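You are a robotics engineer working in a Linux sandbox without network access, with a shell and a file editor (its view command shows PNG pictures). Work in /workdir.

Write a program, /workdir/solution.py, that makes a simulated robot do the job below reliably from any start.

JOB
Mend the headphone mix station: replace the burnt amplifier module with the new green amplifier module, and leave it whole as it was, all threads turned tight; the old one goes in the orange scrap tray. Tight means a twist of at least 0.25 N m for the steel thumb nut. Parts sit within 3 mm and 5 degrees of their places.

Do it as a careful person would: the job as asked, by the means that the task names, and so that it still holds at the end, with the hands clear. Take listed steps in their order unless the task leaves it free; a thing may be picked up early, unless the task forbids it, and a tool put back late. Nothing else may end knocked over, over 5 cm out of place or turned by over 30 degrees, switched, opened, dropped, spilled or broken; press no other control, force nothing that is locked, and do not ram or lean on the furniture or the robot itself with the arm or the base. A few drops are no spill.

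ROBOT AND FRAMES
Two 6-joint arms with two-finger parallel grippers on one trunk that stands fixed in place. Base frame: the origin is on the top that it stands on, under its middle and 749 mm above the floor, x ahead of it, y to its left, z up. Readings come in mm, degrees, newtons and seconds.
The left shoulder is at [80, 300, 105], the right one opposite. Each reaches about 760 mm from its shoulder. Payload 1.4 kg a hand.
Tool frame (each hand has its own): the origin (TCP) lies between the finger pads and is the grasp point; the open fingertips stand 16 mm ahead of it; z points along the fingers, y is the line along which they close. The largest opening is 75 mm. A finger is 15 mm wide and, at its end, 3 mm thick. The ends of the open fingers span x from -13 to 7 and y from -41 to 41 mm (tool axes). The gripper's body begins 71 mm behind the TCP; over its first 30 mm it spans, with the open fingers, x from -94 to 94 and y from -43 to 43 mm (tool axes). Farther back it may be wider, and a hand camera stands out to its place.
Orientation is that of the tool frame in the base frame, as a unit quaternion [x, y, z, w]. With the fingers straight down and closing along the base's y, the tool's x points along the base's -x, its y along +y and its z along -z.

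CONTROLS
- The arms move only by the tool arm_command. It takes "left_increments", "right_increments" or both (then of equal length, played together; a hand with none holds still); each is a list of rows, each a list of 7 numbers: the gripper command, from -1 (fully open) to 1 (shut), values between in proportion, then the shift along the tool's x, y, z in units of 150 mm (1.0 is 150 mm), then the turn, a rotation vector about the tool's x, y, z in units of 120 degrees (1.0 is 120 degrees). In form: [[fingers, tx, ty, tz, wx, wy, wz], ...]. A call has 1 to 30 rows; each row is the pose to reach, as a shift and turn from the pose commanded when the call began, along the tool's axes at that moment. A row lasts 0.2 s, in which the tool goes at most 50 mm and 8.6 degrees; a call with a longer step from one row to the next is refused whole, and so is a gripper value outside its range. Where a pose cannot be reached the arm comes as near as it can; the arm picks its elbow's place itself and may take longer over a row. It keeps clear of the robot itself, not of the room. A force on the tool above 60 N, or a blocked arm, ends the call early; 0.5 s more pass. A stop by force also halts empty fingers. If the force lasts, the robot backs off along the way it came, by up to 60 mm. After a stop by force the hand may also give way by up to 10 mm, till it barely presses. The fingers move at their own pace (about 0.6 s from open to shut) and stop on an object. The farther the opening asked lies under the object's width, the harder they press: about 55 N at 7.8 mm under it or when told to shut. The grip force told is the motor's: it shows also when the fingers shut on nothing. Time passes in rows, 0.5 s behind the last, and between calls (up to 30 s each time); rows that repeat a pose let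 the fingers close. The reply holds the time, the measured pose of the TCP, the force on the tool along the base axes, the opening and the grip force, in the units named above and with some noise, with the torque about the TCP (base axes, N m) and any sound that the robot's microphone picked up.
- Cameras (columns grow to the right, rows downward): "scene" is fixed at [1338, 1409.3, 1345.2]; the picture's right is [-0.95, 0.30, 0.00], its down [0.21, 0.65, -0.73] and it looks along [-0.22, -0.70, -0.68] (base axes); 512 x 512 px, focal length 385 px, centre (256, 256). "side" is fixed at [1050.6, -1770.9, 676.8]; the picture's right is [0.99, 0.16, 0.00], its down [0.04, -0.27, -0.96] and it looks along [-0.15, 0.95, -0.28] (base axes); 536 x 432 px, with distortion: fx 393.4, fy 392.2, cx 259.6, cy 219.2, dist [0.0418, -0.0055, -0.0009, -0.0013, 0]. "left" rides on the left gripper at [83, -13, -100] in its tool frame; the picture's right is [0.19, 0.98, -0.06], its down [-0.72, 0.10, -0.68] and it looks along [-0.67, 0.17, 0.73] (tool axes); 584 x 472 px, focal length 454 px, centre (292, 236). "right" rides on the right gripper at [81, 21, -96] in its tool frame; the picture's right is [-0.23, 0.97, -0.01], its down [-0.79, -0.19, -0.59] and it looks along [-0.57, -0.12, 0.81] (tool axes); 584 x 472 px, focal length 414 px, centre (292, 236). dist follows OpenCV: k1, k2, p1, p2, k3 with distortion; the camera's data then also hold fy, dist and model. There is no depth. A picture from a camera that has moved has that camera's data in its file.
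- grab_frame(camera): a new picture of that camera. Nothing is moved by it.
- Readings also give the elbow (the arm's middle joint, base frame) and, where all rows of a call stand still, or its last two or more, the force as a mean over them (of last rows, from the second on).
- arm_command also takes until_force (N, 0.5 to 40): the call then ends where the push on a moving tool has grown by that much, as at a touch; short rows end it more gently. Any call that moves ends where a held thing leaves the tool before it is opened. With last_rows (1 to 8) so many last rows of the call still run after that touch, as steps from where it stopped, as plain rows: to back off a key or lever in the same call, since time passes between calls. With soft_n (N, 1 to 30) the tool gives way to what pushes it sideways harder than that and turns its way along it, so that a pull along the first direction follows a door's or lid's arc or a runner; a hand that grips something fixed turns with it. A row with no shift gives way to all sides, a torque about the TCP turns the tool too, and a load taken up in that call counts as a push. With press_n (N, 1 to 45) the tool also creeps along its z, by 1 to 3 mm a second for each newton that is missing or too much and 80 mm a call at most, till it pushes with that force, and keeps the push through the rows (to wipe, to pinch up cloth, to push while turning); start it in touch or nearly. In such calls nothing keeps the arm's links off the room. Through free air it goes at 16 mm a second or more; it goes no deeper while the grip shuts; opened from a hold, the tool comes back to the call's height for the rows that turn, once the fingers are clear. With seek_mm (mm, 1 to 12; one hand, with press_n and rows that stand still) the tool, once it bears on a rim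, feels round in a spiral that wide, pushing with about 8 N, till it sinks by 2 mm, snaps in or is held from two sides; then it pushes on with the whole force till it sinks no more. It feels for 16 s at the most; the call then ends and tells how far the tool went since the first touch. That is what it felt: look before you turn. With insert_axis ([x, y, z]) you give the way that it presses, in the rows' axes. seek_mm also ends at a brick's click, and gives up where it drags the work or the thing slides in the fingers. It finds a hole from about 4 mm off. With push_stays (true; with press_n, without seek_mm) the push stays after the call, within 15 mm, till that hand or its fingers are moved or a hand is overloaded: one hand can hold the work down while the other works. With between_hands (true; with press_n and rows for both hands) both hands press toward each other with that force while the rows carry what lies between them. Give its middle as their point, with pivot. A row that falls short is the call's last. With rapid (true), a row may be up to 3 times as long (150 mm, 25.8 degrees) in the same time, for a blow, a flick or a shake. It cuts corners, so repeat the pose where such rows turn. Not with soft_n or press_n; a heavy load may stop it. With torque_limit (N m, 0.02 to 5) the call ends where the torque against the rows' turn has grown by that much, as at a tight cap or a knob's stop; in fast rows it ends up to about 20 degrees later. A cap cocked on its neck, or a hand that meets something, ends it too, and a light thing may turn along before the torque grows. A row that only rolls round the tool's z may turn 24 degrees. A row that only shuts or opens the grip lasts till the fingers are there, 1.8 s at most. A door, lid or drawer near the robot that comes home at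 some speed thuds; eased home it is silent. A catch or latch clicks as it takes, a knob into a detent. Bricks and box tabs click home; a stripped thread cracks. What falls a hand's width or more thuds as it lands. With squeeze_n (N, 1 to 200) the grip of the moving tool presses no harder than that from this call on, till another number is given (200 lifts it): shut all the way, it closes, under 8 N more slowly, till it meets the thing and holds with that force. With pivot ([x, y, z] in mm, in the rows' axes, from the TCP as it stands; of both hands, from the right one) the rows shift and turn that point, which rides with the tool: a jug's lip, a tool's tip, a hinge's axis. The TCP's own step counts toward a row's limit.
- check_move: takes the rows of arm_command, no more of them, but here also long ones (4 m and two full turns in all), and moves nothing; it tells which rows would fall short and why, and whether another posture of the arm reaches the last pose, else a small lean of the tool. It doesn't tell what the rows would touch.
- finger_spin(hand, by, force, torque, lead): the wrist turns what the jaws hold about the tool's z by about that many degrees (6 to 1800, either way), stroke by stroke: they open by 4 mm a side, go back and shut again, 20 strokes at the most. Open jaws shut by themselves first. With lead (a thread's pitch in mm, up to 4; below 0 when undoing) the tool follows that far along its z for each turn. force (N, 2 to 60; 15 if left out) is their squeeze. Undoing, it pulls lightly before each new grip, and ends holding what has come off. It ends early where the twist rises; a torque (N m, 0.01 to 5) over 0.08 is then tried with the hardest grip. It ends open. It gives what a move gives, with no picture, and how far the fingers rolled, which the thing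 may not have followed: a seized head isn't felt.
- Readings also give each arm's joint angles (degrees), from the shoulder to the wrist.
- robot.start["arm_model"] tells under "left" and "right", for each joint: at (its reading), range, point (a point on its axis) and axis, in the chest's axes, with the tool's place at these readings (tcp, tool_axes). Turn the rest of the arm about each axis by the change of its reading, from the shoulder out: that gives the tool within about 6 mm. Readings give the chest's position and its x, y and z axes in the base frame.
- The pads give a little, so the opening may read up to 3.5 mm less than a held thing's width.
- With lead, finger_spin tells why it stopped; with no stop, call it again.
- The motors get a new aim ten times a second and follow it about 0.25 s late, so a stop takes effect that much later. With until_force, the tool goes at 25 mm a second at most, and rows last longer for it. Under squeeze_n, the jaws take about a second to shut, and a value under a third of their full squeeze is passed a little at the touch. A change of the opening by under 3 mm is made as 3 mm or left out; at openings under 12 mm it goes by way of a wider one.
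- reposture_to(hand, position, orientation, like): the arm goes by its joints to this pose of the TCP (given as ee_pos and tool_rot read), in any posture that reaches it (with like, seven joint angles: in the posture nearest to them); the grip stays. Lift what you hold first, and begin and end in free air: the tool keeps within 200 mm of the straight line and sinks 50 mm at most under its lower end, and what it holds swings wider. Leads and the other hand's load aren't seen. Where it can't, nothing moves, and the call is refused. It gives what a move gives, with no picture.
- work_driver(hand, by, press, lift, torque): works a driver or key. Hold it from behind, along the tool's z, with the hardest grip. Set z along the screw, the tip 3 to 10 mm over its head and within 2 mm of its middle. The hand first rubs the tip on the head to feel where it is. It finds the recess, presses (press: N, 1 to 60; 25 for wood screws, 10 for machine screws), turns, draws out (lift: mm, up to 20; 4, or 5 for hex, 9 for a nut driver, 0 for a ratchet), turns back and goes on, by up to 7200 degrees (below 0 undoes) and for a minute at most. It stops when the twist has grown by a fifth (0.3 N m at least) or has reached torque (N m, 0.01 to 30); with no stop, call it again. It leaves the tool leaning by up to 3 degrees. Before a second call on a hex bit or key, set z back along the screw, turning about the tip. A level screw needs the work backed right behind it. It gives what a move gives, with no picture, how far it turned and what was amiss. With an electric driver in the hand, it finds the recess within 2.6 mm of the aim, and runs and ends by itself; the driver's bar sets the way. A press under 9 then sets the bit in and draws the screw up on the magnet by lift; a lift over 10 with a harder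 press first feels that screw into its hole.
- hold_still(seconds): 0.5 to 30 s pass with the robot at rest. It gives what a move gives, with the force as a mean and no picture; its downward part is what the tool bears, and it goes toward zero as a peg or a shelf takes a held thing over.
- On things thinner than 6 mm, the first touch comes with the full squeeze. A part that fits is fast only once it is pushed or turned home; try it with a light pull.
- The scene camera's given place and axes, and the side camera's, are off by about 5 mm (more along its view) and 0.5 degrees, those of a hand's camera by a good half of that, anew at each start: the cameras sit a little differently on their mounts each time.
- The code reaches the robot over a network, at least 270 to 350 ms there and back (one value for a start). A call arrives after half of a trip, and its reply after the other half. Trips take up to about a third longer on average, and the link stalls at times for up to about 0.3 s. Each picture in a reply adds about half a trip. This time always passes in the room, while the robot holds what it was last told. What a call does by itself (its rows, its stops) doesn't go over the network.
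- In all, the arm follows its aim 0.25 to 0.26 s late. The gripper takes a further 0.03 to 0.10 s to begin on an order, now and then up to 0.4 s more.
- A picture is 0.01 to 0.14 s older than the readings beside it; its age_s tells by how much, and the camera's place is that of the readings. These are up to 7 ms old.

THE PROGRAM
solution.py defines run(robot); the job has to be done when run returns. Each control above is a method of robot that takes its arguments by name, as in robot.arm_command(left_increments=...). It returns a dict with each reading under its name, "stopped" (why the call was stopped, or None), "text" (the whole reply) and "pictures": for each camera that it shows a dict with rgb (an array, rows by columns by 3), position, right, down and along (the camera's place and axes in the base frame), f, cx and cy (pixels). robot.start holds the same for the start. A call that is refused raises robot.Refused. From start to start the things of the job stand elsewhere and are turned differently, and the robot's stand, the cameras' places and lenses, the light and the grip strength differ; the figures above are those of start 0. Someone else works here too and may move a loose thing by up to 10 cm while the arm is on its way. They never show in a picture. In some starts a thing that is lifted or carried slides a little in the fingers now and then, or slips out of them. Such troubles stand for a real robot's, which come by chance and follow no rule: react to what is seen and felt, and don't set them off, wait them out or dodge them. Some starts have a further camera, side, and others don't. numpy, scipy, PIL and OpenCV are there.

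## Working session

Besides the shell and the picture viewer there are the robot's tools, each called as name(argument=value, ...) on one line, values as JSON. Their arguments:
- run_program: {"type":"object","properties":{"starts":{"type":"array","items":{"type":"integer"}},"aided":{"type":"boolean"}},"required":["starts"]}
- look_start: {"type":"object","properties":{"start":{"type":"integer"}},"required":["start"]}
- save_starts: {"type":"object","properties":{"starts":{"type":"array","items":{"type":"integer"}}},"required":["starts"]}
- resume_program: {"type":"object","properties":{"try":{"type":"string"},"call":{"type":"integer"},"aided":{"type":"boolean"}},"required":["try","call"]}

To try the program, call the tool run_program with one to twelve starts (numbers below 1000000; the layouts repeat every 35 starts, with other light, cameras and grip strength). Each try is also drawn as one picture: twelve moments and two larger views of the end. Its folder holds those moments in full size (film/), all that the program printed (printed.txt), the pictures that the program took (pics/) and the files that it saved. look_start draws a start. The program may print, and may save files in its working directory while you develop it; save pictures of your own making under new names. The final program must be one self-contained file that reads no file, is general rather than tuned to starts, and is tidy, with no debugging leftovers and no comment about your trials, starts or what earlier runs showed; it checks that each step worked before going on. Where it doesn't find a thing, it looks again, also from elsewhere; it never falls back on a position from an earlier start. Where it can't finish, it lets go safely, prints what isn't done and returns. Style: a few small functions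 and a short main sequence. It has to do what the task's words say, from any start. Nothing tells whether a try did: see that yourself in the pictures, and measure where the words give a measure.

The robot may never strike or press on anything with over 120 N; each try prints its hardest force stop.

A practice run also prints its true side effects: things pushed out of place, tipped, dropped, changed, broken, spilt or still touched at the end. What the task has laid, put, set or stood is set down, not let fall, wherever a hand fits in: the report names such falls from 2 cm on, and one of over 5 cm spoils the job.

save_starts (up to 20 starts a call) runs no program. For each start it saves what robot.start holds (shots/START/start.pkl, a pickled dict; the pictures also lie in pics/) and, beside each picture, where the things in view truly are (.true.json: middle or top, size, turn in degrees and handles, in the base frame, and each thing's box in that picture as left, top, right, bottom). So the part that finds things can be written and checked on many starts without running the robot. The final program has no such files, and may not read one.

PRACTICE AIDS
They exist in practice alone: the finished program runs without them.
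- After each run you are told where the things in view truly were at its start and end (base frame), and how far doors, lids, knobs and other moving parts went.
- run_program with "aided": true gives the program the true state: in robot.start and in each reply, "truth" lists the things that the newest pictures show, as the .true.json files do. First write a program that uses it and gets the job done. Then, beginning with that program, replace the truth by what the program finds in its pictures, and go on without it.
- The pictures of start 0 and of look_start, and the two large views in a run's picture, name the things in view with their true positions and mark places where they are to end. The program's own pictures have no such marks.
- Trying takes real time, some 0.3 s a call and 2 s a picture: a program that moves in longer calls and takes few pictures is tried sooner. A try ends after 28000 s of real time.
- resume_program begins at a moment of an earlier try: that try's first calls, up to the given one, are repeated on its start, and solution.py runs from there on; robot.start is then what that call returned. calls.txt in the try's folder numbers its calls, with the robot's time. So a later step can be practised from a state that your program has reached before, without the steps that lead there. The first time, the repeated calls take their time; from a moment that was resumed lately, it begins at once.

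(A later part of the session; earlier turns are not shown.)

```bash
cd /workdir && cat src/e_arm.py src/f_bench.py
```

```text
# ------------------------------------------------------------------ the arms


class Trouble(Exception):
    """A step did not work."""


class OutOfReach(Trouble):
    """The robot would not take a pose."""


class Arm:
    """One arm, driven by its joints so that their friction and softness can be allowed for."""

    def __init__(self, robot, side, calibration):
        self.robot, self.side, self.calibration = robot, side, calibration
        self.other = self.q = None
        self.part = self.grasp = None  # what it holds, and the tool's pose in that part's frame
        self.note(robot.start)
        self.command, self.opening = self.q, 75.0
        self.given_mount = inv(forward(side, self.q)) @ camera_pose(robot.start["pictures"][side])
        self.mount = self.given_mount
        # Each joint trails its command by an offset plus a friction band in the direction of travel.
        self.lag = np.c_[np.zeros(6), [.2, .65, .45, .55, .45, .3]]
        self.lag_spread = np.tile(np.diag([.5, .2]) ** 2, (6, 1, 1))

    def note(self, reply):
        rotation = Rotation.from_quat(reply[self.side + "_tool_rot"]).as_matrix()
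        self.note_pose(pose(rotation, reply[self.side + "_ee_pos"]))
        self.width, self.force = reply[self.side + "_width"], np.array(reply[self.side + "_contact_force"])

    def note_pose(self, T):
        q = inverse(self.side, T)
        if self.q is not None and np.abs(q - self.q).max() > .1:
            self.calibration.moved(self.side, q - self.q)
        self.q = q

    @property
    def tool(self):
        return self.calibration.tool(self.side, self.q)

    @property
    def holds(self):
        return self.part is not None and self.width > self.part.width - 7 > self.opening - 3

    def joints(self, T):
        return self.calibration.joints(self.side, T)

    def call(self, control, **arguments):
        reply = getattr(self.robot, control)(**arguments)
        self.note(reply)
        self.other.note(reply)
        return reply

    def lose_command(self):
        """After a call that steers by itself, the command is only known to lie near the reading."""
        self.command = self.q + self.lag[:, 0]
        self.lag_spread[:, 0, 0] += .5 ** 2

    def send(self, postures, openings=None, **options):
        """Commands these postures in turn, with more rows wherever a step is too long for one."""
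        path, widths = [self.command], [self.opening]
        longest = np.array([45, 8.2]) * (3 if "rapid" in options else 1)
        for q, opening in zip(postures, itertools.repeat(self.opening) if openings is None else openings):
            step = log6(inv(forward(self.side, path[-1])) @ forward(self.side, q))
            rows = int((norm(step.reshape(2, 3)) / longest).max()) + 1
            path += list(np.linspace(path[-1], q, rows + 1)[1:])
            widths += [opening] * rows
        poses, reply = forward(self.side, np.array(path)), None
        for part in np.array_split(np.arange(1, len(path)), (len(path) + 28) // 30):
            steps = np.array([log6(inv(poses[part[0] - 1]) @ poses[k]) for k in part])
            for before, step in itertools.pairwise(steps):
                if norm(step[3:] - before[3:]) > 180:
                    step[3:] *= 1 - 360 / norm(step[3:])
            rows = np.c_[1 - np.array(widths)[part] / 37.5, steps[:, :3] / 150, steps[:, 3:] / 120].tolist()
            reply = self.call("arm_command", **{self.side + "_increments": rows}, **options)
            self.command, self.opening = path[part[-1]], widths[part[-1]]
            if "out of reach" in reply["text"] and not reply["stopped"]:
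                self.lose_command()
                raise OutOfReach(f"the {self.side} arm cannot reach")
            if reply["stopped"] or "press_n" in options:
                self.lose_command()
                break
        return reply

    def bend(self, newtons, q, point=None, recoil_upright=False):
        """How far the joints give while a point of the tool, or the held part, pushes down (or pulls up).

        With recoil_upright the force leans a little, so that a sudden release sends the tool straight up.
        """
        J = jacobian(self.side, q, inv(self.grasp)[:3, 3] if point is None else point)
        force = np.linalg.solve(J.T / STIFFNESS @ J, (0, 0, 1)) if recoil_upright else np.array([0, 0, 1.])
        return np.degrees(-newtons * J @ force / force[2] / STIFFNESS)

    def aims(self, path, lead=0):
        """The commands under which the joints follow a path, from its second posture on."""
        way = np.sign(np.diff(path, axis=0)) * (np.ptp(path, axis=0) > .04)
        sag = self.bend(-self.part.weight, path[1:]) if self.part else 0
        return path[1:] + self.lag[:, 0] + sag + np.maximum(.9 * self.lag[:, 1], (lead - sag) * way * np.any(lead)) * way

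    def follow(self, waypoints, pace=35, free=True, lead=0):
        """Moves through joint waypoints at about pace mm a row, slowing at sharp corners and at the end."""
        points = np.array([self.q, *waypoints])
        steps = np.array([log6(inv(a) @ b) * (1, 1, 1, 5, 5, 5) for a, b in itertools.pairwise(forward(self.side, points))])
        distance = np.cumsum(np.r_[0, np.maximum(norm(steps.reshape(-1, 2, 3)).max(1), 1e-6)])
        legs = np.diff(points, axis=0) / (norm(np.diff(points, axis=0))[:, None] + 1e-9)
        stops = np.r_[0, distance[1:-1][(legs[1:] * legs[:-1]).sum(1) < .85], distance[-1]]
        marks = [0]
        for a, b in itertools.pairwise(stops):
            t = np.linspace(0, 1, int(1.3 * (b - a) / pace) + 3)[1:]
            marks += list(a + (t + t * t * (3 - 2 * t)) / 2 * (b - a))
        path = np.array([np.interp(marks, distance, c) for c in points.T]).T
        way, before = np.sign(path[-1] - path[-2]) * (np.ptp(path, axis=0) > .04), self.q
        reply = self.send(self.aims(path, lead))
        if reply["stopped"]:
            raise Trouble(f"the {self.side} arm was stopped: {reply['stopped']}")
        if free:
            self.learn_lag(way, self.q - before, points[-1] - points[-2], np.abs(np.diff(points, axis=0)).sum(0))

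    def learn_lag(self, way, moved, last_leg, travel):
        self.lag_spread[:, 0, 0] += 2e-4 * travel.max() + 1e-3
        self.lag_spread[:, 1, 1] += 2e-4
        for k in np.flatnonzero((way != 0) & ((moved * way > -.05) | (np.abs(last_leg) > 1))):
            h, P = np.array([1, way[k]]), self.lag_spread[k]
            surprise = self.command[k] - self.q[k] - h @ self.lag[k]
            if abs(moved[k]) > .12 or surprise * way[k] > 0:
                gain = P @ h / (h @ P @ h + .14 ** 2)
                self.lag[k] += gain * surprise
                self.lag_spread[k] = P - np.outer(gain, h @ P)
        self.lag[:, 1] = self.lag[:, 1].clip(.05, 2.5)

    def straight(self, T, pace=12, free=True):
        """Moves the tool along a straight line."""
        start = self.tool
        step = log6(inv(start) @ T)
        shares = np.linspace(0, 1, int(max(norm(step[:3]) / 25, norm(step[3:]) / 8)) + 2)[1:]
        waypoints = self.joints(np.array([start @ exp6(share * step) for share in shares]))
        if slack(waypoints).min() < -12 or np.any((waypoints < LOWER - 1.5) | (waypoints > UPPER + 1.5)):
            raise OutOfReach(f"the {self.side} arm cannot reach")
        self.follow(waypoints, pace, free)

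    def miss(self, T):
        """How far the tool is from a pose; height and angles count less than level distance."""
        off = (self.tool - T)[:3, 3]
        return max(norm(off[:2]), .5 * abs(off[2]), .7 * norm(log6(inv(self.tool) @ T)[3:]))

    def nudge(self, T, tolerance):
        """Corrects the joints that are off; one that still sticks is led further than before."""
        off = self.joints(T) - self.q
        levers = np.radians(1000 * norm(jacobian(self.side, self.q))) + .8
        if not np.isfinite(off).all():
            raise OutOfReach(f"the {self.side} arm cannot reach")
        self.follow([self.q + off * (np.abs(off) * levers > .4 * tolerance)], lead=self.command - self.q - self.lag[:, 0])

    def settle(self, T, tolerance):
        for _ in range(5):
            if self.miss(T) > tolerance:
                self.nudge(T, tolerance)

    def grip(self, *openings):
        """Moves the fingers to these openings in turn."""
        self.opening = openings[-1]
        rows = [[1 - opening / 37.5] + [0] * 6 for opening in openings]
        if self.call("arm_command", **{self.side + "_increments": rows})["stopped"]:
            self.lose_command()

    def push(self, newtons, q, *load, **options):
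        """Eases into the push that bend describes, with the arm at the posture q."""
        bend = self.bend(newtons, q, *load, **options)
        goal = q + self.lag[:, 0] + bend + np.clip(bend, -self.lag[:, 1], self.lag[:, 1])
        rows = int(np.abs((goal - self.command) * STIFFNESS).max() / 130) + 1
        return self.send(np.linspace(self.command, goal, rows + 1)[1:])

    def look(self):
        picture = self.robot.grab_frame(camera=self.side)["pictures"][self.side]
        self.note_pose(camera_pose(picture) @ inv(self.given_mount))
        view = View(picture, self.tool @ self.mount)
        for hull in finger_hulls(self.width):
            view.cover(apply(self.tool, hull))
        return view

    def find_camera(self, views):
        """Finds the camera's true place on the hand from the outlines of the fingers."""
        model, matches = finger_edges(self.width), []
        for view in [View(view.picture, self.given_mount) for view in views]:
            matches.append(view.fit(model, view.slide(model, SAME, 24)[1], [3, 3, 3, .05, .05, .05], (10, 8, 5, 3, 3), SAME))
        best = sorted(matches, key=lambda match: match.share)[-3:]
        self.mount = shift(*-np.median([match.T[:3, 3] for match in best], 0)) @ self.given_mount
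        return matches


# Spheres (x, y, z, radius) that fill a finger, the hand and the links.
FINGER = np.array([(x, y, z, r) for z, y, r, xs in (
    (12.5, 1, 3.3, (-4, 3.5)), (4, 2, 3.5, (-10, -3, 3.5)), (-5, 3, 4, (-16, -6, 3)), (-15, 4, 5, (-23, -10, 2)),
    (-28, 7, 8, (-31, -16, 0)), (-46, 11, 12, (-48, -27, -5)), (-60, 13, 14, (-76, -50, -28, -6))) for x in xs])
HAND = np.array([(x, y, -84, 17) for x in (-78, -45, -10) for y in (-28, 0, 28)]
                + [(-44, 0, z, 31) for z in (-112, -140, -166)] + [(x, 0, -105, 17) for x in (-5, 22, 48)])
LINK_SPHERES = {1: np.array([(0, 0, -20, 56), (0, 0, 35, 48), (0, 0, 90, 46), (0, 0, 150, 46), (0, 0, 205, 46)]),
                2: np.array([(0, 0, 5, 60), (-35, 0, 65, 58), (-56, 0, 125, 40), (-56, 0, 180, 38), (-53, 0, 245, 50)]),
                3: np.array([(-67, 0, 84, 35), (-67, 0, 54, 35), (0, 0, 26, 45)])}


def spheres(arm, q, width=None, true=True):
    """Centres and radii of the spheres that fill the arm, for one posture or many.

    With a width the hand is empty and that far open; else it is as now, with what it holds.
    They lie where the arm truly is, or else where the robot's own collision guard takes it to be.
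    """
    laden, width = width is None, arm.width if width is None else width
    F = frames(arm.side, q + true * arm.calibration.x[Calibration.PLACE[arm.side][:6]])
    groups = [(F[6], (FINGER + (0, width / 2, 0, 0)) * (1, s, 1, 1)) for s in (-1, 1)]
    groups += [(F[6], np.vstack([HAND, [*(arm.mount[:3, 3] + (-3, 0, -8)), 26]]))]
    for low, high in arm.part.solids[:1] if arm.part and laden else ():
        points = grid(*[np.linspace(a, b, int((b - a) / 32) + 2) for a, b in zip(low, high)]).T
        groups.append((F[6], np.c_[apply(inv(arm.grasp), points), np.full(len(points), 2)]))
    groups += [(F[k], balls) for k, balls in LINK_SPHERES.items()]
    centres = [balls[:, :3] @ np.swapaxes(T[..., :3, :3], -1, -2) + T[..., None, :3, 3] for T, balls in groups]
    return np.concatenate(centres, -2), np.concatenate([balls[:, 3] for _, balls in groups])


def gap_to_boxes(centres, radii, boxes):
    """Least distance from the spheres to boxes (pose of the middle, half sizes)."""
    gap = np.full(centres.shape[:-2], 999.)
    for T, half in boxes:
        outside = np.abs(apply(inv(T), centres)) - half
        gap = np.minimum(gap, (norm(np.maximum(outside, 0)) + np.minimum(outside.max(-1), 0) - radii).min(-1))
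    return gap


def gap_to_spheres(centres, radii, others, other_radii):
    square = (centres ** 2).sum(-1)[..., None] + (others ** 2).sum(-1)[..., None, :] - 2 * centres @ np.swapaxes(others, -1, -2)
    return (np.sqrt(np.maximum(square, 0)) - radii[:, None] - other_radii).min((-1, -2))


def gap_to_itself(centres, radii):
    """Least distance of the hand from its own upper arm."""
    return gap_to_spheres(centres[..., :-13, :], radii[:-13], centres[..., -13:-8, :], radii[-13:-8])


# ------------------------------------------------------------------ the bench

REST = {"left": np.array([15, -30, 110, 70, 0, 0.]), "right": np.array([-15, -30, 110, 70, 0, 0.])}
TRUNK = [((-50, -50, -30), (50, 50, 110)), ((-72, -16, 0), (12, 16, 800))]
UNEXPLORED = [((120, -900, -50), (900, 900, 75)), ((-900, -900, -50), (900, -420, 75)), ((-900, 420, -50), (900, 900, 75))]
BOUNDS = [((510, -900, 0), (900, 900, 900)), ((-900, -900, 0), (-210, 900, 900))]


def boxes_at(T, solids):
    return [(T @ shift(*np.add(low, high) / 2), np.subtract(high, low) / 2) for low, high in solids]


class Bench:
    """What is known of the table and the things on it, and the arms' ways among them."""

    def __init__(self, robot):
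        self.calibration = Calibration()
        self.arms = left, right = [Arm(robot, side, self.calibration) for side in SHOULDER]
        left.other, right.other = right, left
        self.knobs = [Knob(name + " knob", colour, shift(x, y, 1)) for (name, colour), (x, y, _) in zip(KNOB_COLOURS.items(), SHAFTS)]
        self.nuts = [Nut(name + " thumb nut", (45, 45, 50), shift(*at)) for name, at in zip(("left", "right"), STUDS)]
        self.old, self.new = Module("burnt module", (50, 35, 18), True), Module("new module", (30, 130, 55), False)
        self.case, self.plate, self.tray = Case(), Plate(), Tray("scrap tray", (205, 105, 40), seated=False)
        self.plate.fittings = self.knobs + self.nuts
        self.parts = [self.case, self.plate, self.tray, self.old, self.new, *self.plate.fittings]
        self.explored = False
        self.bare = np.zeros(CHART.shape[:2], bool)  # where the table is known to be bare
        self.reserved = None  # the place kept free for the faceplate
        self.caution = 0  # grows when the robot's own guard objects to a move
        self.random = np.random.default_rng(0)

    @property
    def station(self):
        return self.calibration.station

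    @property
    def table(self):
        return self.station[2, 3] - PLATE_TOP if self.explored else -5

    def hand_with(self, part):
        return next((arm for arm in self.arms if arm.part is part), None)

    def where(self, part):
        if part.seated:
            return self.station @ part.home
        arm = self.hand_with(part)
        return arm.tool @ inv(arm.grasp) if arm else part.T

    def standing(self):
        """The parts that lie or sit at a known place, in the open."""
        inside = [self.case, self.old, self.new] * self.plate.seated
        return [part for part in self.parts * self.explored
                if not self.hand_with(part) and (part not in inside if part.seated else part.T is not None)]

    def boxes(self, skip=None):
        boxes = boxes_at(SAME, TRUNK + (UNEXPLORED + BOUNDS) * (not self.explored))
        boxes += boxes_at(self.station, [((-110, -65, -43), (110, 65, -3))] + Case.PINS) * (self.explored and self.plate.seated)
        return boxes + [box for part in self.standing() if part is not skip for box in boxes_at(self.where(part), part.solids)]

    def gap(self, arm, q, width=None, skip=None, floor=None, alone=False):
        """The arm's clearance from everything, for one posture or many."""
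        centres, radii = spheres(arm, q, width)
        gaps = [gap_to_boxes(centres, radii, self.boxes(skip)), gap_to_itself(centres, radii),
                np.delete(centres[..., 2] - radii, -13, -1).min(-1) - (self.table if floor is None else floor)]
        for true in (True, False) * (not alone):
            gaps.append(gap_to_spheres(*spheres(arm, q, width, true), *spheres(arm.other, arm.other.q, true=true)) - 4 * true)
        return np.nan_to_num(np.min(gaps, 0), nan=-99)

    def route(self, arm, goal, margin):
        """Waypoints of a clear way to a posture, from two random trees that grow together; or None."""
        ends = np.array([arm.q, goal])
        end_gaps, least_slack = self.gap(arm, ends), min(slack(ends).min() - .1, 1)

        def advance(a, b):
            q = np.linspace(a, b, int(np.abs(b - a).max() / 1.5) + 2)
            wanted = np.minimum((end_gaps - 1.5 + .35 * np.abs(q[:, None] - ends).max(-1)).min(-1), margin)
            for k in range(0, len(q), 16):
                bad = (self.gap(arm, q[k:k + 16]) < wanted[k:k + 16]) | (slack(q[k:k + 16]) < least_slack)
                if bad.any():
                    return q[max(k + bad.argmax() - 3, 0)]
            return b

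        def grow(tree, aim):
            branch = tree[norm((np.array([path[-1] for path in tree]) - aim) * (1, 1, 1, .6, .5, .3)).argmin()]
            tree.append(branch + [advance(branch[-1], aim)])
            return tree[-1]

        trees = [[[end]] for end in ends]
        for k in range(200):
            aim = trees[k % 2][-1 if k % 3 else self.random.integers(len(trees[k % 2]))][-1]
            if k:
                aims = aim + self.random.normal((0, -2, 0, 0, 0, 0), 4 + k % 5 * min(k, 4), (24, 6))
                aim = aims[np.argmax(np.minimum(self.gap(arm, aims), 90) - 99 * (slack(aims) < 2))]
            first = grow(trees[k % 2], aim)
            second = grow(trees[1 - k % 2], first[-1])
            if np.array_equal(first[-1], second[-1]):
                path = (first + second[-2::-1])[::1 - k % 2 * 2]
                for _ in range(30 * (k > 0)):
                    i, pull = self.random.integers(1, len(path) - 1), self.random.choice([.3, .6, 1])
                    q = path[i] + pull * ((path[i - 1] + path[i + 1]) / 2 - path[i])
                    if all(np.array_equal(advance(path[j], q), q) for j in (i - 1, i + 1)):
                        path[i:i + 1] = [] if pull == 1 and len(path) > 3 else [q]
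                return path[1:]

    def travel(self, arm, goal):
        for margin in (25, 35, 25, 14) * int(self.gap(arm, goal) > -1):
            with contextlib.suppress(OutOfReach):
                if waypoints := self.route(arm, goal, margin):
                    return arm.follow(waypoints)
        raise OutOfReach(f"the {arm.side} arm finds no clear way")

    def rest(self, arm):
        if np.abs(arm.q - REST[arm.side]).max() > 5:
            self.travel(arm, REST[arm.side])

    def go(self, arm, T):
        """Brings the tool to a pose, with the other arm out of the way."""
        self.rest(arm.other)
        self.travel(arm, arm.joints(T))

    def ease(self, arm, part, T, grasp):
        """How comfortably the arm grasps the part at T and rises from there, for many poses or grasps; -99 if not at all."""
        low, high = (arm.joints(shift(z=rise) @ T @ grasp).reshape(-1, 6) for rise in (0, 38))
        room = np.minimum(slack(low), slack(high)) - 2
        ok = np.flatnonzero(room > 0)
        floor = apply(T.reshape(-1, 4, 4)[0], part.corners)[:, 2].min()
        gap, own = np.full((2, len(low)), -99.)
        gap[ok] = np.minimum(*(self.gap(arm, q[ok], part.opening, part, floor, alone=True) for q in (low, high)))
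        own[ok] = np.minimum(*(gap_to_itself(*spheres(arm, q[ok], part.opening, False)) for q in (low, high))) - self.caution
        return np.where((gap > 0) & (own > 8), np.minimum(room, 12) + np.minimum(gap, 4) + np.minimum(own, 30) / 3, -99)
```

```bash
cd /workdir && cat src/g_seeing.py; cat solution.py; cat tracer.py; cat fake.py; cat t3.py; cat build.py
```

```text
# ------------------------------------------------------------------ finding things

WITHIN_REACH = np.array([(x, y, 0) for x in range(0, 520, 30) for y in range(-660, 661, 30)
                         if (x > 100 or abs(y) > 420) and np.hypot(x - 60, abs(y) - 300) < (540 if abs(y) < 420 else 390)])


def best_of(matches):
    return max(matches, key=lambda match: match.worth, default=Match(None))


def best_slide(view, part, guesses, reach):
    return max((view.slide(part.edges, T, reach) for T in guesses), key=lambda found: found[0])[1]


def viewpoint(bench, arm, points, wanted, distance):
    """A clear posture from which the camera shows much that is wanted, and how well it shows each point."""
    q = bench.random.uniform((-130, -45, 35, 0, -55, -110), (130, 60, 160, 82, 55, 110), (25000, 6))
    cameras = bench.calibration.tool(arm.side, q) @ arm.mount
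    ok = np.flatnonzero((cameras[:, 2, 2] < -.62) & (np.abs(cameras[:, 2, 3] / distance - .85) < .4))[:5000]
    q, cameras = q[ok], cameras[ok]
    rays = np.float32(points) - np.float32(cameras[:, None, :3, 3])
    x, y, z = np.moveaxis(rays @ np.float32(cameras[:, :3, :3]), -1, 0)
    in_view = (np.abs(x) < .55 * z) & (y > -.45 * z) & ((y < -.08 * z) | (np.abs(x) < .15 * z) & (y < .3 * z))
    shown = in_view * (rays[..., 2] < -.6 * norm(rays)) * np.minimum(distance / norm(rays), 1) ** 4
    merit = shown @ wanted / (1 + np.abs(q - arm.q).max(1) / 400)
    for batch in np.array_split(np.argsort(-merit)[:1600], 16):
        for k in batch[(bench.gap(arm, q[batch]) > 35) & (merit[batch] > 0)]:
            return merit[k], arm, q[k], shown[k]
    return 0, arm, arm.q, 0


def look_around(bench, points, count, distance, arms=(), wanted=1.0):
    """Takes pictures, each from where it shows most of the points that are still unseen."""
    wanted = wanted * np.ones(len(points))
    for _ in range(count):
        options = [viewpoint(bench, arm, points, wanted, distance) for arm in arms or bench.arms]
        _, arm, q, shown = max(options, key=lambda option: option[0])
        wanted *= 1 - .85 * shown
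        with contextlib.suppress(OutOfReach):
            bench.rest(arm.other)
            bench.travel(arm, q)
        yield arm, arm.look()


def refit(view, part, T, spins=(0,)):
    """Fits a loose part near T, trying it spun about its own axis."""
    sigma = [10, 10, 10, part.slant, part.slant, 10] if tilt_of(T) < 10 else [10] * 6
    match = view.fit(part.edges, T, sigma, (8, 5, 4, 3, 3))
    return best_of([match] + [view.fit(part.edges, match.T @ turn(2, spin), sigma, (4, 3, 3)) for spin in spins])


def detect(bench, view, part):
    """The best match for a part that may lie anywhere in the picture."""
    middle, radius = part.patch
    others = [apply(bench.where(other), other.patch[0]) for other in bench.standing()
              if other is not part and other.patch[1] < 20 and not part.seated]
    matches = []
    for place in view.patches(part.colour, radius, bench.table + middle[2] + (PLATE_TOP if part.seated else 4), 3):
        for lie in part.lies:
            guesses = level(*place, np.arange(0, 360, 12)) @ lie @ inv(shift(*middle))
            matches.append(refit(view, part, best_slide(view, part, guesses, radius)))
    matches = [match for match in matches if all(norm(apply(match.T, middle) - other) > 18 for other in others)]
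    matches.sort(key=lambda match: match.worth)
    return best_of(refit(view, part, match.T, part.spins) for match in matches[-3:])


def locate(bench, view, part):
    """Looks for a loose part, first where it should lie; tells whether it was found."""
    match = Match(None) if part.T is None else refit(view, part, view.slide(part.edges, part.T, 36)[1], part.spins)
    if match.share < .8:
        match = best_of([match, detect(bench, view, part)])
    if match.worth > 1.3:
        part.T = match.T
    return match.worth > 1.3


def find(bench, part):
    """Searches for a loose part, first around where it was last known to be, and confirms it from near by."""
    points = WITHIN_REACH + (0, 0, bench.table)
    wanted = 1 if part.T is None else .01 + np.exp(-norm((points - part.T[:3, 3])[:, :2]) / 50)
    for _, view in look_around(bench, points, 16, 330, wanted=wanted):
        if locate(bench, view, part) and confirm(bench, part):
            return
    raise Trouble(f"the {part.name} is nowhere to be seen")


def confirm(bench, part):
    return any(locate(bench, view, part) for _, view in look_around(bench, apply(part.T, part.corners), 2, 190))


def sight(bench, arm, view):
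    """Finds the station in a picture, which refines its pose and the arm's calibration; tells whether it did."""
    top = bench.plate if bench.plate.seated else bench.case
    if arm.part:
        view.cover(apply(bench.where(arm.part), arm.part.corners))
    for reach, depths, rolls in ((21, [0], [0]), (120, (-15, 0, 15), (-5, 0, 5)), (0, [], [])):
        if reach:
            T = best_slide(view, top, view.camera @ level(0, 0, *grid(depths, rolls)) @ inv(view.camera) @ bench.station, reach)
        elif (T := detect(bench, view, top).T) is None:
            break
        match = view.fit(top.edges, T, [10, 10, 10, 5, 5, 5], (12, 8, 6, 4, 3, 3))
        if match.share > .55 and match.count > 60:
            bench.calibration.update(arm.side, arm.q, match)
            return True
    return False


def find_station(bench):
    """Looks from several sides until the station is seen."""
    points = WITHIN_REACH + (0, 0, bench.table + PLATE_TOP)
    wanted = np.exp(-norm(points - bench.station[:3, 3]) / 50)
    if not any(sight(bench, arm, view) for arm, view in look_around(bench, points, 8, 300, wanted=wanted)):
        raise Trouble("the station is nowhere to be seen")


def chart_table(bench, views):
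    """Notes where the pictures of one camera show the bare, green table."""
    colours, seen = map(np.array, zip(*[view.chart(bench.table) for view in views]))
    hues = colours[..., 1:]
    near = seen & (norm(CHART - bench.station[:3, 3]) < 320)
    table = np.median(hues[near & (hues[..., 0] < np.median(hues[near][:, 0]))], 0)
    bench.bare |= (seen & (norm((hues - table) * (1, .6)) < .13)).any(0)


def survey(bench):
    """Finds the station, calibrates both arms on it, and finds the tray, the new module and the bare table."""
    shots, match = {arm: [(arm.q, arm.look())] for arm in bench.arms}, Match(None)
    for count, (arm, view) in enumerate(look_around(bench, WITHIN_REACH, 24, 480)):
        shots[arm].append((arm.q, view))
        if match.worth < 4:
            match = best_of([match, detect(bench, view, bench.plate)])
        if count > 9 and match.worth > 1:
            break
    else:
        raise Trouble("the station is nowhere to be seen")
    bench.calibration.restart_station(match.T)
    for arm in bench.arms:
        arm.find_camera([view for _, view in shots[arm]])
    for distance, wanted in ((330, 1), (200, 3)):
        for arm in bench.arms:
            views = look_around(bench, apply(bench.station, grid(range(-90, 91, 30), (-40, 0, 40), [0]).T), wanted + 4, distance, [arm])
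            if len(list(itertools.islice((view for _, view in views if sight(bench, arm, view)), wanted))) < wanted:
                raise Trouble(f"the {arm.side} camera does not find the station")
        bench.explored = True
    for arm in bench.arms:
        for q, view in shots[arm]:
            view.camera = bench.calibration.tool(arm.side, q) @ arm.mount
        chart_table(bench, [view for _, view in shots[arm]])
    for part in (bench.tray, bench.new):
        part.T = best_of(detect(bench, view, part) for arm in bench.arms for _, view in shots[arm]).T
        if part.T is None or not confirm(bench, part):
            find(bench, part)


import sys,os; sys.path.insert(0,'/workdir')
from devlib import *
import tracer
def run(robot):
    b=Bench(Rec(robot));tracer.install(b)
    try:sol.survey(b)
    finally:bsave('ck_survey.pkl',b)
    print(P(b.station),P(b.tray.T),P(b.new.T))
"wraps the program's functions with logging and checkpoints (development only)"
from devlib import *
B=[None];depth=[0]
def fmt(x):
    if isinstance(x,Part):return x.name
    if isinstance(x,Arm):return x.side
    if isinstance(x,Match):return 'M%.2f/%d %s'%(x.share,x.count,P(x.T))
    if isinstance(x,np.ndarray):return P(x) if x.shape==(4,4) else str(x) if x.size<7 else ''
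    if isinstance(x,(tuple,list)):return ' '.join(map(fmt,x[:6]))
    if isinstance(x,(float,np.floating)):return '%.2f'%x
    return '' if isinstance(x,(Bench,View)) or x is None else str(x)[:30]
def wrapf(owner,name,enter=False,after=None):
    f=getattr(owner,name,None)
    if f is None:return
    def g(*a,**k):
        r=B[0].arms[0].robot;t0=time.process_time()
        if enter:log(' '*depth[0]+f'{r.count} t{r.t:.0f} > {name}',fmt(a))
        depth[0]+=1
        try:out=f(*a,**k)
        except Trouble as e:log(' '*depth[0]+f'{r.count} x {name}: {e}');raise
        finally:depth[0]-=1
        dt=time.process_time()-t0
        if not enter or out is not None or after:log(' '*depth[0]+f'{r.count} {name}',fmt(a),'=',fmt(out),after(*a) if after else '',f'cpu{dt:.0f}' if dt>2 else '')
        return out
    setattr(owner,name,g)
def held(arm):
    b=B[0]
    return f'F{arm.force} w{arm.width} '+(f'seat{log6(inv(b.station@arm.part.home)@arm.tool@inv(arm.grasp))}' if arm.part else P(inv(b.station)@arm.tool@DOWN))
def install(b):
    B[0]=b;look=Arm.look
    def lk(a):
        v=look(a);pic=dict(f=v.f,cx=v.picture['cx'],cy=v.picture['cy'],rgb=cv2.imencode('.jpg',v.rgb,[cv2.IMWRITE_JPEG_QUALITY,95,cv2.IMWRITE_JPEG_SAMPLING_FACTOR,cv2.IMWRITE_JPEG_SAMPLING_FACTOR_444])[1])
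        pickle.dump(dict(pic=pic,cam=v.camera,tool=a.tool,q=a.q,side=a.side,width=a.width,S=b.station,grasp=a.grasp,held=a.part and a.part.name,parts={p.name:(p.seated,b.where(p)) for p in b.parts}),open(f'view_{a.robot.count:04d}.pkl','wb'));return v
    Arm.look=lk;up=Calibration.update
    def upd(c,side,q,m):
        d=log6(inv(c.station)@m.T);S=c.station;up(c,side,q,m);log(' '*depth[0]+f'{b.arms[0].robot.count} sight {side} {m.share:.2f}/{m.count} {d} moved {log6(inv(S)@c.station)[[0,1,5]]}')
    Calibration.update=upd
    for n in('survey','find','find_station','pick_up','set_down','pull_off','unscrew','lift_plate','push_home','screw_on','lay_plate','recover','park','hold_down','tighten','inspect'):wrapf(sol,n,True)
    for n in('detect','plan_pull','plan_pick','plan_spot','plan_turning','seat_error'):wrapf(sol,n)
    wrapf(sol,'locate',after=lambda b,v,p:P(p.T));wrapf(Arm,'push',after=lambda a,*_:held(a));wrapf(Arm,'find_camera')
    wrapf(sol,'check_hand',after=lambda a,*_:f'{log6(a.grasp@DOWN)} w{a.width}');wrapf(sol,'align',after=lambda b,a,*_:held(a));wrapf(sol,'stroke',after=lambda b,a,*_:held(a)+f' j6 {a.command[5]-a.q[5]:.2f}')
"an offline stand-in for the robot: follows commands exactly, shows the start's pictures"
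from devlib import *
class Fake:
    Refused=RuntimeError
    def __init__(s,n):
        s.start=pickle.load(open(f'/workdir/shots/{n}/start.pkl','rb'));s.r=dict(s.start,stopped=None,text='t:');s.rows=0
        s.T={k:pose(Rotation.from_quat(s.start[k+'_tool_rot']).as_matrix(),s.start[k+'_ee_pos']) for k in SHOULDER}
        s.m={k:inv(s.T[k])@camera_pose(s.start['pictures'][k]) for k in SHOULDER}
    def arm_command(s,**k):
        for side in SHOULDER:
            if side+'_increments' in k:
                r=np.array(k[side+'_increments']);s.rows+=len(r)+4;r=r[-1];s.T[side]=T=s.T[side]@exp6(np.r_[r[1:4]*150,r[4:]*120])
                s.r[side+'_ee_pos']=T[:3,3];s.r[side+'_tool_rot']=Rotation.from_matrix(T[:3,:3]).as_quat();s.r[side+'_width']=(1-r[0])*37.5
        return dict(s.r,t=s.rows*.2)
    def grab_frame(s,camera):
        C=s.T[camera]@s.m[camera]
        return dict(text='',pictures={camera:dict(s.start['pictures'][camera],position=C[:3,3],right=C[:3,0],down=C[:3,1],along=C[:3,2])})
from fake import *
b=Bench(Rec(Fake(0)));t=time.time()
for a,v in look_around(b,WITHIN_REACH,11,480):print(a.side,a.q.round(),a.robot.t,round(time.time()-t,1),v.chart(0)[1].sum()*9//1e3)
V=getviews('v/views_open.pkl');b.calibration.restart_station(level(234,-223,35.5,84));b.explored=True
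for i,p in((8,b.new),(9,b.new),(12,b.tray),(2,b.case),(8,b.tray),(12,b.new)):
    t=time.time();m=detect(b,V[i],p);print(p.name,m.share,m.count,P(m.T),time.time()-t)
b.plate.seated=False;m=detect(b,V[1],b.plate);print(m.share,m.count,P(m.T))
V=getviews('v/views_small.pkl')
for p in b.plate.fittings:p.seated=False
for i,p in((0,4),(1,4),(2,4),(5,3),(6,3),(7,0),(8,0),(9,1),(10,1),(11,2),(12,2),(13,2),(16,5),(17,5),(18,5),(21,6),(22,6),(9,5),(16,4)):
    p=b.plate.fittings[p];t=time.time();m=detect(b,V[i],p);print(i,p.name,round(m.share,2),m.count,P(m.T),round(time.time()-t,1))
import glob
open('/workdir/sol.py','w').write(''.join(open(f).read() for f in sorted(glob.glob('/workdir/src/*.py'))).rstrip()+'\n')
```

```bash
cd /workdir && cat devlib.py; cat m.py; sed -n '/def plan_hold/,$p' old/src1/f_bench.py | head -80; grep -n "HOLD\|def pointing" -A3 old/src1/f_bench.py | head -50; ls runs; ls shots; du -sh runs shots v
```

```text
import sys;sys.path.insert(0,'/workdir')
import sol
from sol import *
import pickle,os,time,functools
from dev import loadrec
np.set_printoptions(suppress=True,precision=2,linewidth=220)
LOG=None
def log(*a):
    global LOG
    if LOG is None: LOG=open('log.txt','w')
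    print(*a,file=LOG,flush=True)
class Rec:
    def __init__(s,robot,count=0):
        s.count=count;s._r=robot;s.start=robot.start;s.Refused=robot.Refused;s.t=0
    def __getattr__(s,n):
        f=getattr(s._r,n)
        def g(**k):
            r=f(**k);s.count+=1;s.t=r.get('t',s.t)
            odd=[l for l in r['text'].split('\n') if not l.startswith(('left_','right_','chest','t:','stops so','stopped in')) and 'joints allow' not in l] if n!='grab_frame' else []
            if odd:log('   !',s.count,[l[:160] for l in odd])
            return r
        return g
class NoRobot: count=0
def bsave(fn,b):
    r=b.arms[0].robot
    for a in b.arms:a.robot=None
    b.count=r.count;pickle.dump(b,open(fn,'wb'))
    for a in b.arms:a.robot=r
def bload(fn,robot=None):
    b=pickle.load(open(fn,'rb'));robot=Rec(robot,b.count) if robot else NoRobot()
    for a in b.arms:a.robot=robot
    return b
def P(T): return '(%.1f %.1f %.1f y%.1f t%.1f)'%(*T[:3,3],yaw_of(T),tilt_of(T)) if T is not None else '-'
def getviews(fn):
    out=[]
    for tag,side,pic,cam,tool,w in pickle.load(open(fn,'rb')):
        v=View(pic,cam);v.tag,v.side,v.tool,v.width=tag,side,tool,w
        for h in finger_hulls(w):v.cover(apply(tool,h))
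        out.append(v)
    return out
def getview(run,n):
    "a view that a traced run took at call n"
    d=pickle.load(open(f'{run}/view_{n:04d}.pkl','rb'));d['pic']['rgb']=cv2.imdecode(d['pic']['rgb'],1)
    v=View(d['pic'],d['cam']);v.__dict__.update(d)
    for h in finger_hulls(v.width):v.cover(apply(v.tool,h))
    return v
def rect(v,T,z,xr,yr,s=4,gridstep=10):
    X,Y=np.meshgrid(np.arange(xr[0],xr[1],1/s),np.arange(yr[1],yr[0],-1/s))
    uv=v.project(apply(T,np.stack([X,Y,0*X+z],-1)));im=cv2.remap(v.rgb[...,::-1].copy(),*uv.astype(np.float32).transpose(2,0,1),cv2.INTER_CUBIC)
    if gridstep:
        for x in range(-200,200,gridstep):
            for y in range(-200,200,gridstep):
                cv2.circle(im,(int((x-xr[0])*s),int((yr[1]-y)*s)),2 if x%50==0 and y%50==0 else 1,(0,0,255) if x and y else (255,255,0),-1)
    return im
def draw(v,model,T,s=2,im=None,col=(255,0,255)):
    if im is None: im=cv2.resize(v.rgb[...,::-1],None,fx=s,fy=s,interpolation=cv2.INTER_CUBIC)
    e,uv,n=v.outline(model,inv(v.camera)@T)
    for p in uv[v.shows(uv)]:cv2.circle(im,tuple(int(x) for x in ((p+.5)*s-.5)*16),16,col,-1,cv2.LINE_AA,4)
    return im
def tri(obs):
    A=np.zeros((3,3));B=np.zeros(3);R=[]
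    for v,T,uv in obs:
        C=inv(T)@v.camera;d=C[:3,:3]@np.r_[(np.array(uv)-v.centre)/v.f,1];d/=norm(d);P=np.eye(3)-np.outer(d,d);A+=P;B+=P@C[:3,3];R.append((P,C[:3,3]))
    x=np.linalg.solve(A,B);return x,np.round([norm(P@(x-c)) for P,c in R],1)
def bundle(views,Ts,make,p0,psig,sig=(2,2,2,.5,.5,.5),reaches=(8,5,4,3,3,3)):
    "joint fit of the dimensions p and one pose per view"
    p=np.array(p0,float);n=len(p);T0=list(Ts);Ts=list(Ts);N=n+6*len(views)
    for reach in reaches:
        A=np.zeros((N,N));g=np.zeros(N);A[:n,:n]=np.diag(1/np.square(psig));g[:n]=(np.array(p0)-p)/np.square(psig);sh=[]
        for i,(v,T) in enumerate(zip(views,Ts)):
            C=inv(v.camera)@T;e,uv,nr=v.outline(make(p),C);s=v.shows(uv);e,uv,nr=e[s],uv[s],nr[s]
            off,st=v.edge_offsets(uv,nr,e[:,9:],reach);J=np.zeros((len(e),N))
            for k in range(n):
                e2=make(p+.01*np.eye(n)[k])(inv(C)[:3,3]);d=norm(e[:,None,:6]-e2[:,:6]);j=d.argmin(1)
                J[:,k]=((v.pixel(apply(C,e2[j,:3]))-uv)*nr).sum(1)/.01*(d.min(1)<.1)
            for k in range(6):J[:,n+6*i+k]=((v.pixel(apply(C@exp6(.01*np.eye(6)[k]),e[:,:3]))-uv)*nr).sum(1)/.01
            w=np.clip((st-.03)/.12,0,1)*np.clip(1-(off/(reach*(1 if reach>3 else .6)))**2,0,1)**2
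            A+=J.T@(J*w[:,None]);g+=J.T@(w*off);k=np.arange(6)+n+6*i;A[k,k]+=1/np.square(sig);g[k]-=log6(inv(T0[i])@T)/np.square(sig)
            sh.append(((abs(off)<1)&(st>.05)).mean())
        d=np.linalg.solve(A,g);p+=d[:n];Ts=[T@exp6(d[n+6*i:n+6*i+6]) for i,T in enumerate(Ts)]
    print('p',p,'\nsd',np.sqrt(np.diag(np.linalg.inv(A)))[:n],'\nshare',np.round(sh,2));return p,Ts
import sys,cv2,numpy as np,os
def mont(out,files,n=None,scale=1):
    ims=[cv2.imread(f) if isinstance(f,str) else f for f in files]
    if scale!=1: ims=[cv2.resize(i,None,fx=scale,fy=scale,interpolation=cv2.INTER_CUBIC if scale>1 else cv2.INTER_AREA) for i in ims]
    h=max(i.shape[0] for i in ims); w=max(i.shape[1] for i in ims)
    n=n or (3 if len(ims)>4 else min(2,len(ims)))
    o=np.zeros((h*((len(ims)+n-1)//n),w*n,3),np.uint8)
    for k,i in enumerate(ims):
        i=i.copy()
        if isinstance(files[k],str): cv2.putText(i,files[k][-30:-4],(5,14),0,0.45,(0,255,255),1)
        o[k//n*h:k//n*h+i.shape[0],k%n*w:k%n*w+i.shape[1]]=i
    cv2.imwrite(out,o)
if __name__=='__main__':
    mont(sys.argv[1],sys.argv[2:],int(os.environ.get('N',0)) or None,float(os.environ.get('S',1)))
    def plan_hold(self, arm, grasps, merits, at, points, width):
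        """Chooses one of the arm's grasps and a posture in which the other hand holds the station down."""
        holder, S = arm.other, self.station
        points = np.array(points, float)
        tips = [WEIGHT * edge + HOLD * (edge - s * points[:, k]) for k, edge in enumerate((105, 60)) for s in (-1, 1)]
        levers = [edge - s * at[k] for k, edge in enumerate((105, 60)) for s in (-1, 1)]
        bearable = np.min(np.array(tips).T / levers, 1)
        index, swing, pitch, roll = grid(range(len(points)), (-50, -25, 0, 25, 50), (0, 12, 22, 32, 42), range(-100, 101, 25))
        index = index.astype(int)
        places = apply(S, points[index])
        away = places - SHOULDER[holder.side]
        poses = pointing(np.degrees(np.arctan2(away[:, 1], away[:, 0])) + swing, pitch, roll)
        poses[:, :3, 3] = places - TIP * poses[:, :3, 2] + np.outer(np.abs(poses[:, 2, 0]) * 6.5, (0, 0, 1))
        ease = self.ease(holder, shift(z=6) @ poses, 0, rise=20)
        q = holder.joints(poses)
        wrist = frames(holder.side, q)[3][:, :3, 3]
        bend = HOLD * np.degrees(norm((wrist - places)[:, :2]) / 1e4 + 1e-2)
        merit = ease / 2 + np.minimum(bearable[index], 24) * 2 - np.maximum(bend - 22, 0) * 2 - (points[index, 2] > 0) * 3
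        ok = np.flatnonzero((ease > 0) & (bend < 36))
        ok = ok[np.argsort(-merit[ok])[:700]]
        if not len(ok):
            return -999, None, None
        hold = spheres(holder, q[ok], 0)
        best = -999, None, None
        for grasp, worth in zip(grasps, merits):
            swept = [spheres(arm, arm.joints(shift(z=rise) @ grasp), width) for rise in (0, 35)]
            gap = np.minimum(*(gap_to_spheres(*hold, *balls) for balls in swept))
            total = merit[ok] + worth + np.minimum(gap, 25) - 100 * (gap < 10)
            if total.max() > best[0]:
                best = total.max(), grasp, poses[ok[total.argmax()]]
                self.why = gap[total.argmax()], bend[ok[total.argmax()]], bearable[index[ok[total.argmax()]]], points[index[ok[total.argmax()]]], pitch[ok[total.argmax()]]
        return best


5:WEIGHT, HOLD = 13, 26  # of the station, and the push that holds it down
6:HOLD_POINTS = [(x, y, 0) for s in (-1, 1) for x, y in ((100 * s, 3), (75 * s, 3), (52 * s, 3), (52 * s, 26), (104 * s, -10))]
7:HOLD_POINTS += [(x, 21, 20) for x in (-21, 0, 21)]
8-
9-
10-def upright(T, half):
--
15:def pointing(swing, pitch, roll):
16-    """Tool orientation: straight down, rolled, then pitched outward in the direction swing."""
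17-    return turn(2, swing) @ turn(1, -np.asarray(pitch)) @ turn(2, roll) @ DOWN
18-
--
131:        tips = [WEIGHT * edge + HOLD * (edge - s * points[:, k]) for k, edge in enumerate((105, 60)) for s in (-1, 1)]
132-        levers = [edge - s * at[k] for k, edge in enumerate((105, 60)) for s in (-1, 1)]
133-        bearable = np.min(np.array(tips).T / levers, 1)
134-        index, swing, pitch, roll = grid(range(len(points)), (-50, -25, 0, 25, 50), (0, 12, 22, 32, 42), range(-100, 101, 25))
--
143:        bend = HOLD * np.degrees(norm((wrist - places)[:, :2]) / 1e4 + 1e-2)
144-        merit = ease / 2 + np.minimum(bearable[index], 24) * 2 - np.maximum(bend - 22, 0) * 2 - (points[index, 2] > 0) * 3
145-        ok = np.flatnonzero((ease > 0) & (bend < 36))
146-        ok = ok[np.argsort(-merit[ok])[:700]]
002_start1
004_start1
005_start1
006_start1
007_start1
008_start1
009_start0
010_start0
011_start0
011_start2
011_start4
011_start8
012_start0
013_start0
014_start0
015_start0
016_start0
017_start0
018_start0
019_start0
020_start0
021_start0
022_start0
023_start0
024_start0
025_start0
026_start0
027_start0
028_start0
029_start0
030_start0
031_start0
032_start0
033_start0
034_start0
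035_start0
0
1
10
11
12
13
15
16
17
18
19
2
20
21
22
23
24
25
26
27
28
29
3
30
31
32
33
34
35
36
4
49
5
6
7
8
9
360M	runs
171M	shots
78M	v
```

```bash
cd /workdir && cat runs/028_start0/solution.py; grep -n "def sweep" -A28 old/devlib.py; cat runs/030_start0/solution.py; cat runs/031_start0/solution.py; cat runs/035_start0/solution.py
```

```text
import sys,os; sys.path.insert(0,'/workdir')
from devlib import *
def run(robot):
    robot=Rec(robot);robot.count=285;b=bload('nut1off',robot);L,R=b.arms
    def st(t,r):
        T=inv(N)@R.tool;print(t,T[:3,3],round(yaw_of(T@DOWN),1),'F',R.force,'j6',round(R.command[5]-R.q[5],2),'w',R.width,r['t'],r['stopped'] or '',[l for l in r['text'].split('\n') if 'heard' in l] or '')
    b.calibration.loosen('station',[2,2,0,1]);sight(R,plate_edges((),b.nuts))
    R.load=np.array([[0,0,10,13.]])
    setdown(b,R,bestyaw(b,R,shift(350,-90,b.table+21),36,['table']),36);R.look()
    b.things['n1']=upright(shift(350,-90,b.table),(12,12,8))
    at=STUDS[0];M=plate_edges((),b.nuts);N=b.station@shift(*at);z=20
    y0,y1=span(b,R,N,z,[0]);print(y0,y1)
    G=lambda z,y:b.station@shift(*at)@shift(z=z)@turn(2,y)@DOWN
    b.travel(R,R.joints(G(z+25,y0)));sight(R,M);R.straight(G(z,y0));turned=0
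    for i in range(40):
        S=b.station;b.calibration.loosen('station',[.3,.3,0,.1]);sight(R,M);N=b.station@shift(*at);d=log6(inv(S)@b.station)
        if norm(d[:2])>.7:print('moved',d)
        m=R.settle(G(z,y0),1.5)
        dz=(y1-y0)/360;go=R.aims(sweep(R,N,z,z+dz,y0,y1,14 if i else 6));c=R.command
        r=R.send([c]*3+list(go),[27,23.5]+[19 if i else 10]*(len(go)+1),rapid=True);z+=dz;turned+=y1-y0
        if i<2 or r['stopped']:st('turn',r)
        q=R.q;z1=R.tool[2,3];r=R.send([R.bent(-4,q,0,True)])
        if R.tool[2,3]>z1+3:break
        back=R.aims(sweep(R,N,z,z,y1,y0,23))
        R.send([R.bent(0,q)]*2+list(back),[R.opening]+[36]*(len(back)+1),rapid=True)
    st(turned,r);R.straight(G(50,y1));b.nuts.discard(0);R.look();R.load=np.array([[0,0,10,13.]])
    setdown(b,R,bestyaw(b,R,shift(350,-40,b.table+20),36,['table']),44)
    b.things['n0']=upright(shift(350,-40,b.table),(12,12,8))
    M=plate_edges();g=inv(b.station)@bestyaw(b,R,b.station@shift(0,26,19),44,['meter'],np.array([0,180]));print(g)
    b.travel(R,R.joints(shift(z=30)@b.station@g));sight(R,M);R.straight(b.station@g);sight(R,M);R.settle(b.station@g)
    bsave('plate',b);print(R.clasp(30),R.width);sh(R,'grip',b.station);R.look()
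    q=R.q;z1=R.tool[2,3]
    for f in (3,6,9):r=R.push(-f,q,0,True);sh(R,f,b.station,r);R.look()
    R.straight(shift(z=45)@b.station@g,free=False);sh(R,'up',b.station);R.look()
    bsave('plateup',b)
61:def sweep(a,N,z0,z1,y0,y1,pace):
62-    n=int(abs(y1-y0)/pace)+2;t=np.r_[0,np.cumsum(np.r_[.5,np.ones(n-2),.5])]/(n-1)
63-    return a.joints(np.array([N@shift(z=z0+s*(z1-z0))@turn(2,y0+s*(y1-y0))@DOWN for s in t]))
64-def span(b,a,N,z,skip,w=36):
65-    ys=np.arange(0,360,5);ok=np.tile(b.ease(a,N@shift(z=z)@turn(2,ys)@DOWN,w,skip,15)>0,2)
66-    run=np.array([np.argmin(np.r_[ok[k:k+43],0]) for k in range(72)]);k=run.argmax()
67-    return ys[k],ys[k]+5*(run[k]-1)
68-def setdown(b,a,P,w):
69-    b.travel(a,a.joints(shift(z=25)@P));a.straight(shift(z=-5)@P,free=False);sh(a,'set',P@DOWN)
70-    a.send([a.bent(0,a.q)]);a.grip(w);a.load=None;a.straight(shift(z=30)@P)
71-def bestyaw(b,a,P,w,skip=(),ys=np.arange(0,360,10)):
72-    G=P@turn(2,ys)@DOWN;e=b.ease(a,G,w,skip)-np.abs(np.nan_to_num(a.joints(G)[:,5]-a.q[5]))/30;print('ease',e.max());return G[e.argmax()]
73-def getviews(fn):
74-    out=[]
75-    for tag,side,pic,cam,tool,w in pickle.load(open(fn,'rb')):
76-        v=View(pic,cam);v.tag,v.side,v.tool,v.width=tag,side,tool,w
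77-        for h in finger_hulls(w):v.cover(apply(tool,h))
78-        out.append(v)
79-    return out
80-def snapper(views):
81-    def snap(a,tag):
82-        v=a.look();views.append((tag,a.side,dict(rgb=v.rgb,f=v.f,cx=v.centre[0]+.5,cy=v.centre[1]+.5),v.camera,a.tool,a.width));return v
83-    return snap
84-def rect(v,T,z,xr,yr,s=4,gridstep=10):
85-    X,Y=np.meshgrid(np.arange(xr[0],xr[1],1/s),np.arange(yr[1],yr[0],-1/s))
86-    uv=v.project(apply(T,np.stack([X,Y,0*X+z],-1)));im=cv2.remap(v.rgb[...,::-1].copy(),*uv.astype(np.float32).transpose(2,0,1),cv2.INTER_CUBIC)
87-    if gridstep:
88-        for x in range(-200,200,gridstep):
89-            for y in range(-200,200,gridstep):
import sys,os; sys.path.insert(0,'/workdir')
from devlib import *
def run(robot):
    robot=Rec(robot);robot.count=447;b=bload('plateup',robot);L,R=b.arms;b.closed=False;views=[]
    def snap(a,tag):
        v=a.look();views.append((tag,a.side,dict(rgb=v.rgb,f=v.f,cx=v.centre[0]+.5,cy=v.centre[1]+.5),v.camera,a.tool,a.width))
    inhand=inv(R.tool)@shift(z=43)@b.station
    R.load=np.array([[*apply(inhand,(x,y,3)),8] for x in range(-105,106,30) for y in (-60,-20,20,60)])
    P=bestyaw(b,R,level(280,-440,b.table+3,0)@shift(0,26,19.5),44,['table'],np.array([0,180]))
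    # side view of the held plate by the other hand
    for p,az,pitch in (((300,-20,80),-85,20),):
        try:b.travel(L,L.joints(hand(az,pitch,0,p)));snap(L,'watch')
        except Trouble as e:print(e)
    b.rest(L)
    b.travel(R,R.joints(shift(z=25)@P));R.straight(shift(z=-12)@P,free=False);sh(R,'set',P@DOWN)
    R.send([R.bent(0,R.q)]);R.grip(44);R.load=None;b.notes['plate']=R.tool;R.straight(shift(z=40)@P);snap(R,'plate')
    b.things['plate']=upright(level(280,-440,b.table,0),(110,65,12))
    for x,z,yaw in ((0,110,180),(0,60,180),(0,60,-90),(-30,70,-130),(30,70,-40),(0,35,-90)):
        try:b.travel(R,R.joints(b.station@shift(x,0,z)@turn(2,yaw)@DOWN));snap(R,'case')
        except Trouble as e:print(e)
    for p,az,roll in (((300,270,130),0,0),((336,318,60),0,0),((336,318,60),0,48),((336,318,60),0,-42),((218,227,70),-25,60)):
        try:b.travel(L,L.joints(hand(az,0,roll,p)));snap(L,'spare')
        except Trouble as e:print(e)
    b.rest(L);pickle.dump(views,open('/workdir/v/views_open.pkl','wb'));bsave('open',b)
import sys,os; sys.path.insert(0,'/workdir')
from devlib import *
def run(robot):
    robot=Rec(robot);robot.count=479;b=bload('open',robot);L,R=b.arms;views=[];snap=snapper(views)
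    b.calibration.loosen('station',[2,2,.2,1]);M=case_edges()
    S=sight(R,M,True)
    G=S@shift(*SOCKET)@shift(z=4)@turn(2,np.arange(0,360,90))@DOWN
    m=b.ease(R,G,42,['module'])
    pts=[(s*x,y,BOARD) for s in(-1,1) for x,y in((96,8),(80,10),(62,15),(62,30),(50,20))]
    _,g,H=b.plan_hold(R,G[m>0],m[m>0],SOCKET,pts,42);print(b.why);g=inv(S)@g;h=inv(S)@H
    b.rest(R)
    b.travel(L,L.joints(shift(z=60)@H));S=sight(L,M,True);b.rest(L)
    G=lambda z:b.station@shift(z=z)@g
    b.travel(R,R.joints(G(35)));sight(R,M);R.settle(G(30),2);R.straight(G(0));sight(R,M);R.settle(G(0));sh(R,'at',b.station);snap(R,'at')
    print(R.clasp(30));sh(R,'clasp',b.station);snap(R,'clasp')
    H=b.station@h;up=shift(z=45)@H
    b.travel(L,L.joints(up));L.settle(up,3);sh(L,'up',up@DOWN);L.straight(shift(z=-5)@H,free=False);qh=L.q;sh(L,'touch',H@DOWN)
    r=L.push(HOLD,qh,TIP);sh(L,'push',H@DOWN,r)
    q=R.q;S=b.station
    for f in (5,9,13,17,21,25):
        r=R.push(-f,q,0,True);sh(R,f,S,r)
        if 'pop' in r['text'] or r['stopped'] or R.tool[2,3]>G(14)[2,3]:break
    R.straight(G(35));R.load=np.array([[0,0,14,20.]]);snap(R,'out')
    L.push(0,qh);L.straight(up);snap(L,'watch');b.rest(L)
    b.tmp=g;bsave('modout',b);pickle.dump(views,open('/workdir/v/views_modout.pkl','wb'))
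import sys,os; sys.path.insert(0,'/workdir')
from devlib import *
def run(robot):
    robot=Rec(robot);robot.count=556;b=bload('modout',robot);L,R=b.arms;views=[];snap=snapper(views)
    for a in b.arms:a.note(robot.start)
    R.lose_command();R.grip(44);R.load=None;R.straight(shift(z=45)@R.tool);M=case_edges();b.calibration.loosen('station',[2,2,.2,1]);sight(R,M)
    for name,yaws in (('white',(0,70)),('blue',(-50,)),('red',(20,)),('yellow',(0,)),('green',(-30,50)),('n1',(0,80))):
        P=b.things[name][0][:3,3]
        for yaw in yaws:
            G=lambda z:level(P[0],P[1],b.table+z,yaw)@DOWN
            b.travel(R,R.joints(G(55)));R.settle(G(52),3);snap(R,name)
        R.straight(G(21));snap(R,name)
        if name in('green','n1','white'):
            R.clasp(24 if name=='n1' else 20.6);print(R.width);snap(R,name);R.straight(G(45));snap(R,name);R.straight(G(16),free=False);R.send([R.bent(0,R.q)]);R.grip(44)
        R.straight(G(55))
    for yaw in(0,-70):
        b.travel(R,R.joints(level(212,-393,b.table+55,yaw)@DOWN));snap(R,'n0')
    bsave('modin',b);pickle.dump(views,open('/workdir/v/views_small.pkl','wb'))
```

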